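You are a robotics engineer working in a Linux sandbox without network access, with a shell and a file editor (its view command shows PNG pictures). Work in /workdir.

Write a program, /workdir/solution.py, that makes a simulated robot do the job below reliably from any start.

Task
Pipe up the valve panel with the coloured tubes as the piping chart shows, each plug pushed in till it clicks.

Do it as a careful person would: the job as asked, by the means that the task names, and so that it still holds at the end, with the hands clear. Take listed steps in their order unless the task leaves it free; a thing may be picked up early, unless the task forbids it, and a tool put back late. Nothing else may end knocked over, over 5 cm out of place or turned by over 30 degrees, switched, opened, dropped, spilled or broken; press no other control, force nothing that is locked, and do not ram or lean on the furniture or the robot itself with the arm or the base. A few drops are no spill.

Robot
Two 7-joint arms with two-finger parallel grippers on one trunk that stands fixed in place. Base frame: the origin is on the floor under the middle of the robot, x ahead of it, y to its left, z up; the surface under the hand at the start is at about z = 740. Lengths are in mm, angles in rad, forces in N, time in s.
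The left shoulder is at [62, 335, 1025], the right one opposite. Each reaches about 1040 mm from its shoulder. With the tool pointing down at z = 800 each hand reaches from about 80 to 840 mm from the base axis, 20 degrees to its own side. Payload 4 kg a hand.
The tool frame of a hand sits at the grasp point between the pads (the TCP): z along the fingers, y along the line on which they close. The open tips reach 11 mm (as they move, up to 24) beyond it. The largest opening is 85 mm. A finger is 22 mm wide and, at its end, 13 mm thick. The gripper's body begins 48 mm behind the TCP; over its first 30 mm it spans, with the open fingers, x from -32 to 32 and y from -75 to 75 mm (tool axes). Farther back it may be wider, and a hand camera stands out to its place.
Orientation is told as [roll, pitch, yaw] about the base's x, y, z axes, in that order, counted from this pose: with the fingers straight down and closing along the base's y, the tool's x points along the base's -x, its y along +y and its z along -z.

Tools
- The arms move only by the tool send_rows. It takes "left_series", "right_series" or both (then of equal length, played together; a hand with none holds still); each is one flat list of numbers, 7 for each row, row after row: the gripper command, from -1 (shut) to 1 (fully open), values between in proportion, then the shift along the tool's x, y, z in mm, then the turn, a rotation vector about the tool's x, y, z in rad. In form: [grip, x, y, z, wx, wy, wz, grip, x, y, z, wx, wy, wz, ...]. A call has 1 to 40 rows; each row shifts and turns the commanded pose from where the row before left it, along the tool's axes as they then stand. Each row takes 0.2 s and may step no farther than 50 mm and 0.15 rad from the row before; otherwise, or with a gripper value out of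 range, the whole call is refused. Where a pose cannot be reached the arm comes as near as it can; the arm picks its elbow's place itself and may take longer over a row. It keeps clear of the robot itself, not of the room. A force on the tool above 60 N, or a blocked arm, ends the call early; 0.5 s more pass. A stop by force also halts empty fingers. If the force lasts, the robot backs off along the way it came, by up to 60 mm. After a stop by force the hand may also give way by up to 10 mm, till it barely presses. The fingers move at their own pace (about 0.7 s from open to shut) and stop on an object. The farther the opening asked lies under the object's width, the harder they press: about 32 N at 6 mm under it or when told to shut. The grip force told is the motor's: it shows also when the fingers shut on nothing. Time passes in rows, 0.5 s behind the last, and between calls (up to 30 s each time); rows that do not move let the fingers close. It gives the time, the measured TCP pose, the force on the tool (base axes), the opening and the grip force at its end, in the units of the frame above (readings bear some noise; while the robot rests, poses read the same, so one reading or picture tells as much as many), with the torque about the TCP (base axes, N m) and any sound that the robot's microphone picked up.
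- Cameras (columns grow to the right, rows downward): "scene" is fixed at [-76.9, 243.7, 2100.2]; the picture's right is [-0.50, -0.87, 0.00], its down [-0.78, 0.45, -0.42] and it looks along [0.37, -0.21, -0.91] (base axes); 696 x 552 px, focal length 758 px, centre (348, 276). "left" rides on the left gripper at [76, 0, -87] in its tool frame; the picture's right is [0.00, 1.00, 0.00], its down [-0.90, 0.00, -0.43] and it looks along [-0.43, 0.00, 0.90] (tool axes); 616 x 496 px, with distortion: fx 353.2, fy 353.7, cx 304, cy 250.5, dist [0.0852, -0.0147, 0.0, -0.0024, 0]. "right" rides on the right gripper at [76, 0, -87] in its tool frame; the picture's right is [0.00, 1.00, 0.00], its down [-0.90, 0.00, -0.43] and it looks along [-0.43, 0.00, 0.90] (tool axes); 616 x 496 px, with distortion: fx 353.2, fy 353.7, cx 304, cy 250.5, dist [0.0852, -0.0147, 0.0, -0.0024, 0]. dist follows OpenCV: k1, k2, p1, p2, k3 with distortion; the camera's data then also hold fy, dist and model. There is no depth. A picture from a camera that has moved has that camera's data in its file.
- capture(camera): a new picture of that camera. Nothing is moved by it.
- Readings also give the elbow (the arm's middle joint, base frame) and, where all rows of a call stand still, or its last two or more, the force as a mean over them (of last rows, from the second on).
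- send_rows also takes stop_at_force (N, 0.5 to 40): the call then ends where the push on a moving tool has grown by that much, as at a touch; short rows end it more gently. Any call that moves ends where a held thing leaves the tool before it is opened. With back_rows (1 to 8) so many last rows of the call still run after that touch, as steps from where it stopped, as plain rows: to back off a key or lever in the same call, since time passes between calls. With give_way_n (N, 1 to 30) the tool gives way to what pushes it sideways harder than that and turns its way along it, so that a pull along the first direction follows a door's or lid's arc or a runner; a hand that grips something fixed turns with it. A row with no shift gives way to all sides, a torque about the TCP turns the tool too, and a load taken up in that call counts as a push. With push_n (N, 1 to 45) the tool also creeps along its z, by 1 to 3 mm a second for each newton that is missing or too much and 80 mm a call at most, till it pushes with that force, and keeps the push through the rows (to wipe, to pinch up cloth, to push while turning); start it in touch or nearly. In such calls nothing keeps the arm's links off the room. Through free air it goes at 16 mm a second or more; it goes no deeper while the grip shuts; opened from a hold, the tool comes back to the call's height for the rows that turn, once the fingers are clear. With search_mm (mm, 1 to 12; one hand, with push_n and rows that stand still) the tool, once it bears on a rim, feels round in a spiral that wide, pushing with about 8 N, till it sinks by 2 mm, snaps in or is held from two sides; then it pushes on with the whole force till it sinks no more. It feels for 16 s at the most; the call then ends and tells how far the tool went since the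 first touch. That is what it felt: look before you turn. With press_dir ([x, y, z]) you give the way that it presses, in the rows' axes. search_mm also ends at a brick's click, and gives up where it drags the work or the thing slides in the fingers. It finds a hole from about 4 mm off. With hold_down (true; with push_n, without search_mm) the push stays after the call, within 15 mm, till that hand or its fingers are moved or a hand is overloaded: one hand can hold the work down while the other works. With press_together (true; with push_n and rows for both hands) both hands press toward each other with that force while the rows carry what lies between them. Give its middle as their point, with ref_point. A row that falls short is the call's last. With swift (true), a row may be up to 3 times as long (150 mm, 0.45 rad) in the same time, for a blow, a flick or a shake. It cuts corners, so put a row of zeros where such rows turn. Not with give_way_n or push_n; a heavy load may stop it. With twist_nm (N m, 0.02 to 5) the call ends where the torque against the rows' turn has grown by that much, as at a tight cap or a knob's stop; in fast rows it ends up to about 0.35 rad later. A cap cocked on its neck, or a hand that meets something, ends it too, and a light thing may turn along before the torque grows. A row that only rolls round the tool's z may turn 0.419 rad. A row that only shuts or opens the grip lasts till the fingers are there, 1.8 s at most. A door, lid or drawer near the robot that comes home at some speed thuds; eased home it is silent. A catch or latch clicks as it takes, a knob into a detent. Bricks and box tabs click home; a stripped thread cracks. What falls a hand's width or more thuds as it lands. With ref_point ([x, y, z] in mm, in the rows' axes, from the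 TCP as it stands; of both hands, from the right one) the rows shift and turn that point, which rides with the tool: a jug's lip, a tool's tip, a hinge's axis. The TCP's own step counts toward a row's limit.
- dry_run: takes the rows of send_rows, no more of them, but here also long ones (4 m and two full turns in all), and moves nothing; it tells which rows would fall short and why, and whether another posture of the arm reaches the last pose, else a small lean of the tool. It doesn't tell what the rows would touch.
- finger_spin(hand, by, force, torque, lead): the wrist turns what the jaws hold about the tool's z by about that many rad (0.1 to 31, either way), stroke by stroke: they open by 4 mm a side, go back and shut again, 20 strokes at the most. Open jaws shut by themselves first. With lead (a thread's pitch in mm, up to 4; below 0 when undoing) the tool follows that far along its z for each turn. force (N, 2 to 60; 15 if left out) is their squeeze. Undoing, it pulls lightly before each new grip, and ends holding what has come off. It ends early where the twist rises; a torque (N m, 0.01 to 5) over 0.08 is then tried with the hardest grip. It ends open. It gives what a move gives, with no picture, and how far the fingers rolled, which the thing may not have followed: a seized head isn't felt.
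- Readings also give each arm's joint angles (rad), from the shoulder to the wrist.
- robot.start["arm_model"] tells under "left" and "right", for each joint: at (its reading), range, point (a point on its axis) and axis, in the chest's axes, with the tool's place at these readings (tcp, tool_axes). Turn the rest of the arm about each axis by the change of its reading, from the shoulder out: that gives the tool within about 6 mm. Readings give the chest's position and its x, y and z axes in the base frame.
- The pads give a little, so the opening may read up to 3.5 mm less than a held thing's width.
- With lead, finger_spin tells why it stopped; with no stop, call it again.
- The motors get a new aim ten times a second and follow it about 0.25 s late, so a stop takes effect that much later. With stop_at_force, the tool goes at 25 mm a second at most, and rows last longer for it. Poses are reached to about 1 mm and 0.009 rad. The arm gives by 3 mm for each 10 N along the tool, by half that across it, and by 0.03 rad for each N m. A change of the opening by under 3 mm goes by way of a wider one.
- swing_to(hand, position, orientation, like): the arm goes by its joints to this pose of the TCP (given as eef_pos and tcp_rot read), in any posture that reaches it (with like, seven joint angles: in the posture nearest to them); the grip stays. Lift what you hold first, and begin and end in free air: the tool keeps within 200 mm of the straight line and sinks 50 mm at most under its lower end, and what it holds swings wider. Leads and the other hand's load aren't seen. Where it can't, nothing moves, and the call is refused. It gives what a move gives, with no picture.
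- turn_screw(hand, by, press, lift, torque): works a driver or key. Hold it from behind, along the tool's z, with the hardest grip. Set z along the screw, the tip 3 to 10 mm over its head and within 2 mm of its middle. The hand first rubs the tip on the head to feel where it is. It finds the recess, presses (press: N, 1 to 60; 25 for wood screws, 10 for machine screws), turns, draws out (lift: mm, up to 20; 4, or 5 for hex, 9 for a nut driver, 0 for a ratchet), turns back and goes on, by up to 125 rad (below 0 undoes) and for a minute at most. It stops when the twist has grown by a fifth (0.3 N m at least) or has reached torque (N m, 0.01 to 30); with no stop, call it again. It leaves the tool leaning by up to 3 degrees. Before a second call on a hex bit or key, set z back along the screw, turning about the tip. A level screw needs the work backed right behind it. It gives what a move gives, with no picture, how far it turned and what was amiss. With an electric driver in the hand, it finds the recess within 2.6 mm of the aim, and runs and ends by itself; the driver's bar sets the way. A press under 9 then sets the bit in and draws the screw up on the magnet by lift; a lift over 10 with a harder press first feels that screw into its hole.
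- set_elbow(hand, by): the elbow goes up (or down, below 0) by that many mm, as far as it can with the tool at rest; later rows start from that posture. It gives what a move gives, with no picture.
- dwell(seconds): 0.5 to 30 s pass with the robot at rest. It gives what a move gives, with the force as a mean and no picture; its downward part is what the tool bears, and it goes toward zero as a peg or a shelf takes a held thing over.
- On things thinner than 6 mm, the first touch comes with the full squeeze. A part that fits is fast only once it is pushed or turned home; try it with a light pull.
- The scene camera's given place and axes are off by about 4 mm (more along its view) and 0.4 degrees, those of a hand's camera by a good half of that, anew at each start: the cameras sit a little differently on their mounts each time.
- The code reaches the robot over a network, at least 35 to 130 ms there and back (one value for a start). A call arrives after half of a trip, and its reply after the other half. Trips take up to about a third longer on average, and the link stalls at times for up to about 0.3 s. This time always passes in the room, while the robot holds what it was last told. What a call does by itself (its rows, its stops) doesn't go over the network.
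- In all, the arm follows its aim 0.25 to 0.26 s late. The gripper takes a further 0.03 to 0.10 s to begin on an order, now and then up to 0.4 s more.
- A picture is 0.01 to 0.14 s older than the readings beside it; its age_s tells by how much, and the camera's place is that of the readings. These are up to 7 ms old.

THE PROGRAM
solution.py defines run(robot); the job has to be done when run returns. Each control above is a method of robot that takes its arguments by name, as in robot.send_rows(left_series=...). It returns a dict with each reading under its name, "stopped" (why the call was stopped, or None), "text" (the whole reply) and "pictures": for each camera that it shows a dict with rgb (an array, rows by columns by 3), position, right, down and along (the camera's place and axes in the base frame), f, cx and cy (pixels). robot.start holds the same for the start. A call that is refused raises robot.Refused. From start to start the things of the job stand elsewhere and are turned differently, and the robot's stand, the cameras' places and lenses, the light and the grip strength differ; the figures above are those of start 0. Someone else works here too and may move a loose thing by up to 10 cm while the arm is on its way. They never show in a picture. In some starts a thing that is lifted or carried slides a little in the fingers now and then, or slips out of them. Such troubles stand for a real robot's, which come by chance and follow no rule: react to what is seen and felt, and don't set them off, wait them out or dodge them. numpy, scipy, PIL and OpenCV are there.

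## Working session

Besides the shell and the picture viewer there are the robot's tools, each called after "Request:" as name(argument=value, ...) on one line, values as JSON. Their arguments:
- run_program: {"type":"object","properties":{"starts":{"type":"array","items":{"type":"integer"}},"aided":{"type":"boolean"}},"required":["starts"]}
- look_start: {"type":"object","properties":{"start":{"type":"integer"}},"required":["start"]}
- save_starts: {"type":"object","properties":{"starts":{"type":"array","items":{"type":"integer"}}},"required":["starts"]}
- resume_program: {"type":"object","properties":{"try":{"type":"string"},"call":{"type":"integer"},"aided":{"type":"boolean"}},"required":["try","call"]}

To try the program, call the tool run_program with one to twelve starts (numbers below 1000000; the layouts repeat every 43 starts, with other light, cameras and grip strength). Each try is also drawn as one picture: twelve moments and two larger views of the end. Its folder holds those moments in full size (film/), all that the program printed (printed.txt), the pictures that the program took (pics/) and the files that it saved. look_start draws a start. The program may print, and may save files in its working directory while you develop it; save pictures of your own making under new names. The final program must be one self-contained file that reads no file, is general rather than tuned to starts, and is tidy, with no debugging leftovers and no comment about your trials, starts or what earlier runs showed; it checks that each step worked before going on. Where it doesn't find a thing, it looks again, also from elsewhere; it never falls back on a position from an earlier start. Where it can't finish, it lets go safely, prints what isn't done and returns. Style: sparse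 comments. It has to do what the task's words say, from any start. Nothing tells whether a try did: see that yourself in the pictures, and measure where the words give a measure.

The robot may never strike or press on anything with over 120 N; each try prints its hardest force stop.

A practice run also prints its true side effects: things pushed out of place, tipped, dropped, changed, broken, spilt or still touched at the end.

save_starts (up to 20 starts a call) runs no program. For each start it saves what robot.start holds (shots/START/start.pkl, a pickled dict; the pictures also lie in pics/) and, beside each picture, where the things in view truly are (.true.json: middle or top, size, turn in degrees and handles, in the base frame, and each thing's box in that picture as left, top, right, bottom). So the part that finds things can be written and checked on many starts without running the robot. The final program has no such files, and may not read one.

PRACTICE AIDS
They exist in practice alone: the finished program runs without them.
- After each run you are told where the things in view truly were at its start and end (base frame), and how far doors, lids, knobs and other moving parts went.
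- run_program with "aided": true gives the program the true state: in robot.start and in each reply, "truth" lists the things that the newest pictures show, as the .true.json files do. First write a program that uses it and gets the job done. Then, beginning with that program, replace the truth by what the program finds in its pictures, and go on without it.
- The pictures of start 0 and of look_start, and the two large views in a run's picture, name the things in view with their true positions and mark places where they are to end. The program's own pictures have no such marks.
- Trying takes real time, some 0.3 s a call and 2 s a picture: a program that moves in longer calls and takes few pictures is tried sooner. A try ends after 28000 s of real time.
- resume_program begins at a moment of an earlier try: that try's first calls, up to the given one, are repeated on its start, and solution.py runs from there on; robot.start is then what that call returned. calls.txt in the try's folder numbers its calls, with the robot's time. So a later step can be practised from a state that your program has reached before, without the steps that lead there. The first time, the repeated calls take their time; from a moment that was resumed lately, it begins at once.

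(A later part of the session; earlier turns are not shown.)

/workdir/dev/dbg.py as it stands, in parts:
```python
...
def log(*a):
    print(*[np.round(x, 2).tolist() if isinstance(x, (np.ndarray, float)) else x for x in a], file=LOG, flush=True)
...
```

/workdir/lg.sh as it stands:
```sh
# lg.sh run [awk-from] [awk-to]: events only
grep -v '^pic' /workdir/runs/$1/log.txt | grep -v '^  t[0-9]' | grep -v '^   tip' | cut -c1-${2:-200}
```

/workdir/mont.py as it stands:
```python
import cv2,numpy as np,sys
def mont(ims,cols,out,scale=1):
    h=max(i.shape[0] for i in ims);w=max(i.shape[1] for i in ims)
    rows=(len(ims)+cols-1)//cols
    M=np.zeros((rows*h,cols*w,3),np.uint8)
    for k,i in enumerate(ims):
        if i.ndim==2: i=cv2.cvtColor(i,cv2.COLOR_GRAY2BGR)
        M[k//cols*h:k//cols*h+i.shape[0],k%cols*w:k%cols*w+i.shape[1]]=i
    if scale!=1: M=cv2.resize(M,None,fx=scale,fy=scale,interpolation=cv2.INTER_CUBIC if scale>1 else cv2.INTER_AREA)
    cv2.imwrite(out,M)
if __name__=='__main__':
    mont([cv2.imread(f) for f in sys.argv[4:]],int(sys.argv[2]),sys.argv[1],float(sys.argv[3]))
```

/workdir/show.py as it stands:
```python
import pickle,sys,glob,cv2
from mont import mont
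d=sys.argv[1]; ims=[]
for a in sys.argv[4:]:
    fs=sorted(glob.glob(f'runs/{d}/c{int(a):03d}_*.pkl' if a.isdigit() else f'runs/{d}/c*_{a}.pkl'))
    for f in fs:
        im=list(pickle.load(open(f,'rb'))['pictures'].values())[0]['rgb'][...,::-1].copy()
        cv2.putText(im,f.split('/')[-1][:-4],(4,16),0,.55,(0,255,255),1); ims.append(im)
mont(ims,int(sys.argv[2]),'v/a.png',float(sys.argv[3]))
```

```bash
cd /workdir && sh lg.sh 016_start0 190 | grep -v plugs
```

```text
panel [597.69, 42.86, 784.21, 0.02] [1.19, -3.71, 3.31, -0.22, -0.06, -0.26] [-0.48, -1.2, 3.43, -0.05, 0.09, -0.15] 192 [0.49, 1.17, 1.66]
=== TUBE 6 red
close [469.65, -171.21, 746.5] -84.24 [0.89, 0.74] TRUE [1.3, 3.2, -0.5] tilt 90
hanging [458.44, 96.57, 820.7] [0.01, 0.0, -1.0] 0.84 [[0.8, 0.01], [0.86, 0.76]] TRUE [-2.4, -0.6, 2.3] tilt 1
hanging [458.73, 96.03, 821.72] [-0.01, -0.0, -1.0] 0.86 [[0.8, 0.05], [0.89, 0.82]] TRUE [-2.7, -0.0, 1.3] tilt 1
gauge tip [0.78, 0.76, 16.06] grip [-1.05, 0.88, 27.76] axis [-0.02, 0.03, -1.0] [[0.5, -0.1], [1.5, 0.9]] [[0.94, 0.84], [0.0, 0.65]] TRUE [-1.2, 0.8, 2.2] tilt 1
gauge tip [-0.68, -0.17, 10.28] grip [-0.6, 1.53, 27.14] axis [0.0, -0.01, -1.0] [[-1.9, 2.3], [1.4, 0.8]] [[0.93, 0.85], [0.0, 0.67]] TRUE [-0.4, 0.9, 1.0] tilt 1
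INSERT left ['heard: snap']
gauge tip [0.91, 0.47, 14.4] grip [5.29, -1.2, 24.75] axis [-0.01, 0.02, -1.0] [[-3.0, 1.6], [0.0, 3.0]] [[0.94, 0.88], [0.63, 0.72]] TRUE [-1.1, 1.1, 0.9] tilt 2
gauge tip [0.06, -0.45, 7.99] grip [5.33, 0.59, 25.39] axis [-0.02, -0.04, -1.0] [[1.7, -0.5], [-0.0, 3.0]] [[0.91, 0.82], [0.44, 0.63]] TRUE [-1.5, -0.2, 1.3] tilt 3
INSERT right ['heard: snap']
=== TUBE 5 red
close [454.69, 266.37, 746.5] 92.46 [0.9, 0.78] TRUE [0.3, -1.4, -0.5] tilt 90
hanging [469.8, 108.64, 818.45] [-0.0, 0.01, -1.0] 0.65 [[0.6, 0.0], [0.81, 0.67]] TRUE [-62.8, 108.4, -72.5] tilt 90
hanging [457.29, 96.97, 818.35] [0.0, -0.01, -1.0] 0.86 [[0.73, 0.01], [0.88, 0.8]] TRUE [-1.3, -1.0, 0.7] tilt 1
gauge tip [-0.29, 0.79, 12.81] grip [1.74, -0.67, 28.43] axis [0.02, 0.01, -1.0] [[-0.1, 1.9], [-4.5, 1.1]] [[0.93, 0.84], [0.0, 0.74]] TRUE [-0.1, 0.4, 1.5] tilt 0
gauge tip [-0.04, -0.66, 9.35] grip [1.19, -1.28, 28.03] axis [0.01, -0.01, -1.0] [[-1.1, 2.8], [-4.5, 1.1]] [[0.91, 0.86], [0.0, 0.78]] TRUE [0.4, 0.6, 0.9] tilt 1
INSERT left ['heard: snap']
gauge tip [-0.3, -1.86, 14.31] grip [6.11, -0.37, 26.71] axis [0.0, -0.0, -1.0] [[0.4, 0.6], [-0.2, 2.4]] [[0.93, 0.86], [0.58, 0.61]] TRUE [1.6, -54.0, -25.0] tilt 1
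gauge tip [1.27, 0.2, 9.41] grip [4.61, -1.01, 26.39] axis [0.0, 0.02, -1.0] [[-0.7, 0.7], [-0.2, 2.4]] [[0.92, 0.85], [0.0, 0.59]] TRUE [0.1, -55.5, -20.1] tilt 1
INSERT right ['heard: snap']
=== TUBE 3 blue
close [414.99, -72.57, 746.5] -88.28 [0.89, 0.73] TRUE [0.0, 2.6, -0.5] tilt 90
hanging [458.03, 94.83, 819.56] [0.0, -0.01, -1.0] 0.78 [[0.7, 0.05], [0.8, 0.68]] TRUE [-1.0, 0.2, 0.4] tilt 1
hanging [458.16, 94.64, 818.24] [-0.0, -0.01, -1.0] 0.82 [[0.71, 0.03], [0.84, 0.78]] TRUE [-1.2, 0.4, 1.8] tilt 1
gauge tip [0.47, 0.2, 13.75] grip [1.41, 0.48, 27.99] axis [-0.0, 0.04, -1.0] [[0.1, 2.0], [-0.3, 0.5]] [[0.83, 0.85], [0.0, 0.75]] TRUE [-0.9, 0.5, 1.6] tilt 1
gauge tip [-0.54, 0.35, 9.39] grip [0.01, 1.27, 28.21] axis [-0.01, -0.02, -1.0] [[-0.4, 3.8], [-0.4, 0.5]] [[0.85, 0.85], [0.0, 0.67]] TRUE [-0.9, 0.2, 1.9] tilt 2
INSERT left ['heard: snap']
gauge tip [-2.44, 0.57, 14.94] grip [5.9, -0.42, 23.28] axis [-0.01, 0.01, -1.0] [[-1.8, 0.7], [-0.3, 1.8]] [[0.94, 0.84], [0.02, 0.62]] TRUE [-0.8, -0.1, 0.4] tilt 0
gauge tip [0.61, 0.06, 8.83] grip [6.76, -1.53, 24.23] axis [-0.01, 0.03, -1.0] [[-0.3, 0.0], [-0.2, 1.7]] [[0.91, 0.83], [0.0, 0.55]] TRUE [-0.7, 0.8, 0.5] tilt 1
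INSERT right ['heard: snap']
=== TUBE 4 blue
close [373.73, -105.61, 746.5] -88.41 [0.88, 0.71] TRUE [-0.7, 2.6, -0.5] tilt 90
hanging [457.63, 95.28, 818.37] [0.0, -0.0, -1.0] 0.79 [[0.69, 0.05], [0.79, 0.7]] TRUE [-0.6, 0.7, 1.6] tilt 2
hanging [457.63, 96.2, 817.55] [-0.0, -0.0, -1.0] 0.81 [[0.68, 0.01], [0.85, 0.78]] TRUE [-0.6, -0.2, 2.5] tilt 2
gauge tip [-0.42, 0.36, 16.7] grip [0.71, -0.79, 27.32] axis [0.03, -0.01, -1.0] [[-0.4, 1.3], [0.5, 0.7]] [[0.86, 0.73], [0.01, 0.61]] TRUE [0.1, -0.4, 1.6] tilt 1
gauge tip [0.59, -0.01, 8.52] grip [0.86, 0.81, 26.33] axis [-0.04, 0.01, -1.0] [[-0.4, 1.7], [0.4, 0.7]] [[0.88, 0.82], [0.0, 0.64]] TRUE [-0.4, 0.2, 1.8] tilt 2
INSERT left ['heard: snap']
gauge tip [4.64, -3.29, 13.81] grip [3.8, 0.04, 26.3] axis [-0.01, -0.01, -1.0] [[-2.9, 0.2], [1.3, 2.0]] [[0.94, 0.85], [0.23, 0.01]] TRUE [-2.2, 0.3, 1.5] tilt 2
gauge tip [1.03, -0.0, 8.79] grip [3.86, -0.74, 27.21] axis [0.0, 0.0, -1.0] [[-2.2, 0.8], [1.2, 1.9]] [[0.94, 0.84], [0.57, 0.26]] TRUE [-3.4, 0.3, 1.5] tilt 2
INSERT right ['heard: snap']
=== TUBE 1 yellow
close [415.49, 314.17, 746.5] 74.26 [0.9, 0.72] TRUE [-0.5, -1.2, -0.5] tilt 90
hanging [455.97, 95.45, 820.67] [0.0, -0.01, -1.0] 0.79 [[0.75, 0.09], [0.82, 0.77]] TRUE [0.0, 1.5, 0.3] tilt 1
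hanging [455.02, 96.22, 820.88] [0.0, -0.01, -1.0] 0.81 [[0.76, 0.2], [0.86, 0.82]] TRUE [1.0, 0.8, 0.1] tilt 1
gauge tip [-0.1, -1.04, 13.9] grip [0.32, 0.5, 27.66] axis [0.0, 0.01, -1.0] [[-1.1, 3.4], None] [[0.91, 0.88], [0.13, 0.7]] TRUE [-0.5, 1.3, 0.4] tilt 1
gauge tip [-0.11, 0.51, 8.09] grip [0.74, 0.08, 28.16] axis [0.01, 0.01, -1.0] [[0.1, 0.8], None] [[0.88, 0.85], [0.15, 0.3]] TRUE [-0.3, 0.8, 1.2] tilt 1
INSERT left ['heard: snap']
gauge tip [2.37, -0.58, 12.14] grip [6.11, -0.16, 26.2] axis [0.0, -0.01, -1.0] [[0.7, -0.2], [-0.8, 4.3]] [[0.92, 0.85], [0.55, 0.69]] TRUE [-0.7, 0.6, 1.2] tilt 2
gauge tip [0.01, -0.05, 9.65] grip [6.08, -2.36, 27.13] axis [0.01, 0.01, -1.0] [[-3.0, -0.6], [-0.8, 4.4]] [[0.94, 0.87], [0.67, 0.72]] TRUE [-0.2, 0.5, 0.6] tilt 1
INSERT right ['heard: snap']
=== TUBE 2 yellow
close [306.05, 139.17, 746.5] 90.69 [0.9, 0.75] TRUE [-1.1, -1.2, -0.5] tilt 90
hanging [451.82, 113.77, 821.68] [-0.0, 0.01, -1.0] 0.78 [[0.72, 0.42], [0.78, 0.52]] TRUE [25.2, 1.2, -1.7] tilt 7
hanging [460.5, 90.89, 818.17] [-0.0, -0.04, -1.0] 0.77 [[0.68, 0.0], [0.9, 0.88]] TRUE [-12.5, 3.1, 1.8] tilt 1
gauge tip [-3.45, -0.77, 15.19] grip [0.63, -1.04, 27.68] axis [-0.05, -0.01, -1.0] [[-1.3, 4.2], None] [[0.92, 0.91], [0.2, 0.74]] TRUE [1.2, 0.5, 1.1] tilt 1
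gauge tip [2.72, -0.08, 8.67] grip [-0.05, -0.8, 27.57] axis [0.06, 0.02, -1.0] [[-0.4, 1.4], None] [[0.89, 0.83], [0.16, 0.33]] TRUE [0.2, 0.6, 1.7] tilt 3
INSERT left ['heard: snap']
gauge tip [2.97, -0.36, 13.24] grip [1.76, -0.75, 28.57] axis [-0.02, 0.01, -1.0] [[-1.2, 0.3], [-1.1, 3.7]] [[0.94, 0.86], [0.62, 0.89]] TRUE [-4.0, 0.9, 2.1] tilt 3
gauge tip [1.93, -0.46, 8.12] grip [2.41, -1.1, 30.63] axis [0.01, 0.01, -1.0] [None, [-1.1, 3.7]] [[0.92, 0.85], [0.6, 0.91]] TRUE [-5.4, 2.0, 3.2] tilt 4
INSERT right []
```

View /workdir/runs/016_start0/film.png

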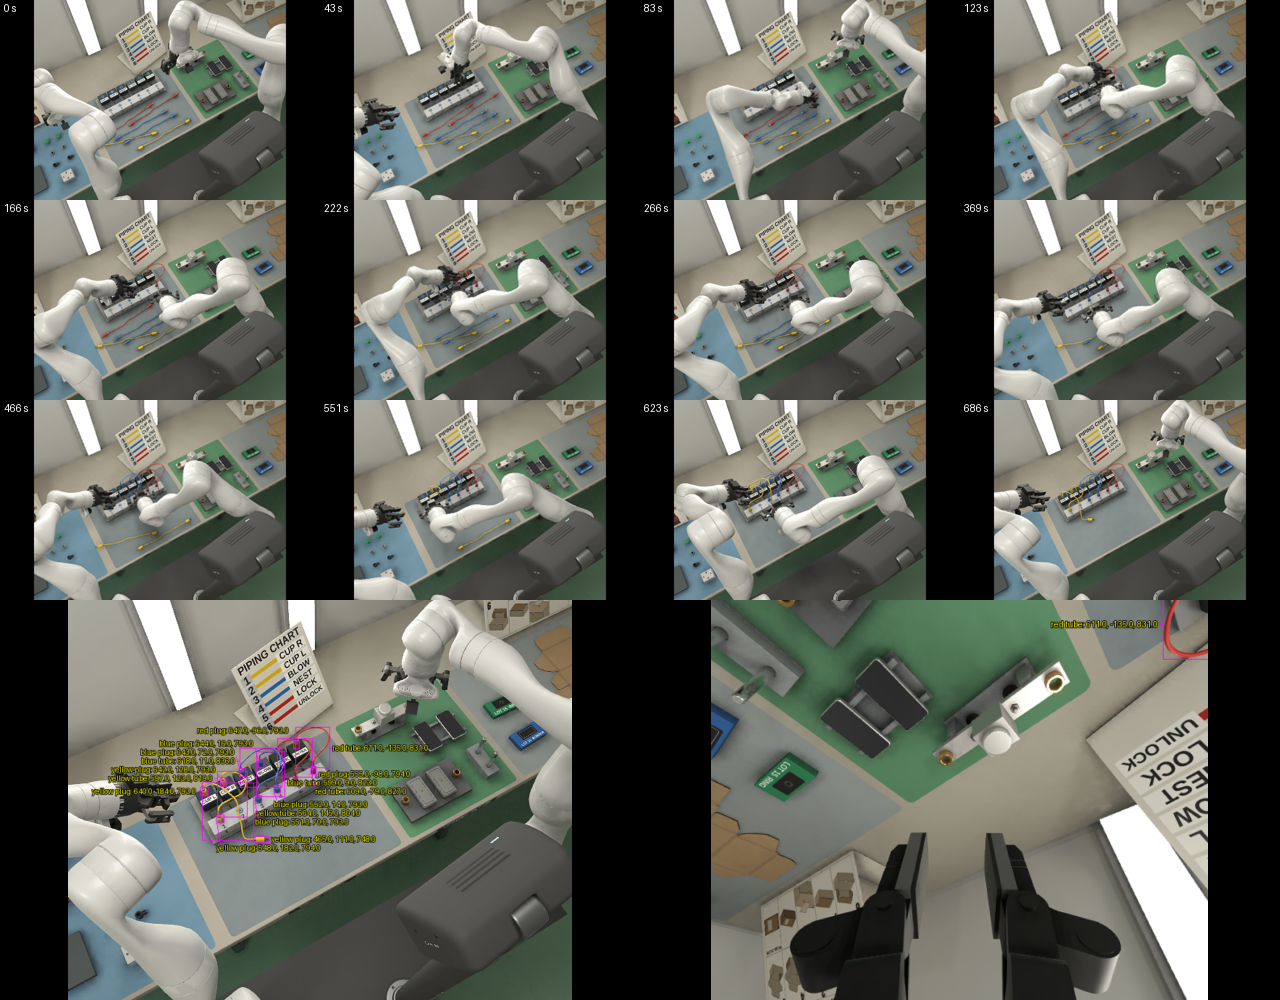

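```bash
cd /workdir && cat > prof.py <<'E'
import re,sys
L=open(f'runs/{sys.argv[1]}/log.txt').read().splitlines(); out=[]
for a,b in zip(L,L[1:]):
    if b.startswith('   tip'):
        F=eval(re.search(r'F (\[[^]]*\])',a)[1]); z=eval(b[7:])
        out.append('%.0f:(%.0f %.0f %.0f)'%(z[2],*F))
    if b.startswith('INSERT'): print(b[7:],*out); out=[]
E
python3 prof.py 016_start0; ls runs/016_start0/*.pkl | tail -14 | xargs -n1 basename | tr '\n' ' '; python3 show.py 016_start0 3 1 $(ls runs/016_start0/*.pkl | tail -11 | xargs -n1 basename | cut -c2-4 | sed -n '3,4p;7,10p')
```

```text
left ['heard: snap'] -0:(0 0 0) -3:(1 -0 1) -3:(0 -1 3) -7:(0 0 3) -7:(-1 1 5) -7:(-2 1 7) -9:(-1 1 9) -10:(-1 0 11) -14:(-0 -0 10)
right ['heard: snap'] 1:(-0 0 -0) -3:(1 0 0) -5:(-0 -0 3) -3:(-1 -1 5) -7:(-0 -2 6) -7:(-1 -0 8) -8:(-0 -1 11) -9:(-2 -0 14) -12:(1 -0 12)
left ['heard: snap'] -1:(-0 0 -0) -2:(-1 -1 1) -3:(-1 -1 3) -6:(-0 0 3) -7:(-1 1 5) -6:(-1 -0 7) -8:(-0 0 9) -10:(-1 1 11) -12:(-1 -0 10)
right ['heard: snap'] -1:(0 0 -0) -2:(1 1 0) -4:(0 1 3) -8:(-1 -1 4) -8:(-1 -0 5) -9:(-0 -1 8) -10:(-1 -1 11) -11:(-1 0 12) -13:(0 -0 12)
left ['heard: snap'] 0:(0 0 0) -1:(1 0 0) -4:(-0 0 3) -6:(-0 0 3) -6:(-1 1 4) -7:(0 0 6) -8:(-1 1 9) -9:(-1 1 12) -13:(1 -1 9)
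right ['heard: snap'] 0:(0 0 -0) -3:(1 1 1) -5:(-0 0 4) -7:(-0 -0 4) -8:(-1 -0 6) -9:(-1 -1 8) -9:(0 -1 10) -12:(-1 -1 11) -13:(1 0 10)
left ['heard: snap'] 0:(0 0 -0) -3:(0 1 0) -4:(-0 0 2) -6:(-1 0 3) -8:(0 -0 5) -8:(-2 1 8) -9:(-1 1 11) -9:(0 0 12) -13:(1 -0 9)
right ['heard: snap'] -1:(0 -0 -0) -2:(-1 -0 2) -2:(-1 -1 7) -2:(-1 -0 9) -7:(2 0 9) -8:(3 1 6) -8:(1 -0 9) -10:(-2 -1 12) -13:(-0 -0 11)
left ['heard: snap'] 0:(0 -0 -0) -3:(0 -0 0) -4:(-1 0 2) -7:(-1 0 4) -7:(0 -1 4) -9:(-2 1 7) -9:(-1 0 9) -9:(-1 1 12) -13:(0 -1 9)
right ['heard: snap'] -1:(0 0 -0) -3:(-1 -1 1) -4:(-1 -1 3) -7:(-1 -1 3) -6:(0 -0 4) -8:(-1 -0 7) -8:(-1 -1 9) -10:(-0 -1 11) -12:(1 1 9)
left ['heard: snap'] -0:(0 -1 -0) -1:(-1 -0 -0) -3:(-1 -1 2) -7:(0 0 3) -6:(-1 0 5) -8:(-0 -0 8) -8:(-1 0 10) -9:(-0 0 12) -13:(1 -1 10)
right [] -1:(0 0 -1) -1:(-0 0 1) -1:(-1 -1 5) -2:(-2 -1 7) -2:(-1 -0 10) -2:(-1 -1 13) -1:(-2 -1 16) -2:(-0 -0 18) -2:(-2 -1 21)
c103_left_h.pkl c104_right_h.pkl c105_scene_x.pkl c106_left_g.pkl c107_right_g.pkl c108_left_g.pkl c109_right_g.pkl c110_right_g.pkl c111_left_g.pkl c112_right_g.pkl c113_left_g.pkl c114_left_d.pkl c115_right_d.pkl c116_scene_x.pkl 
```

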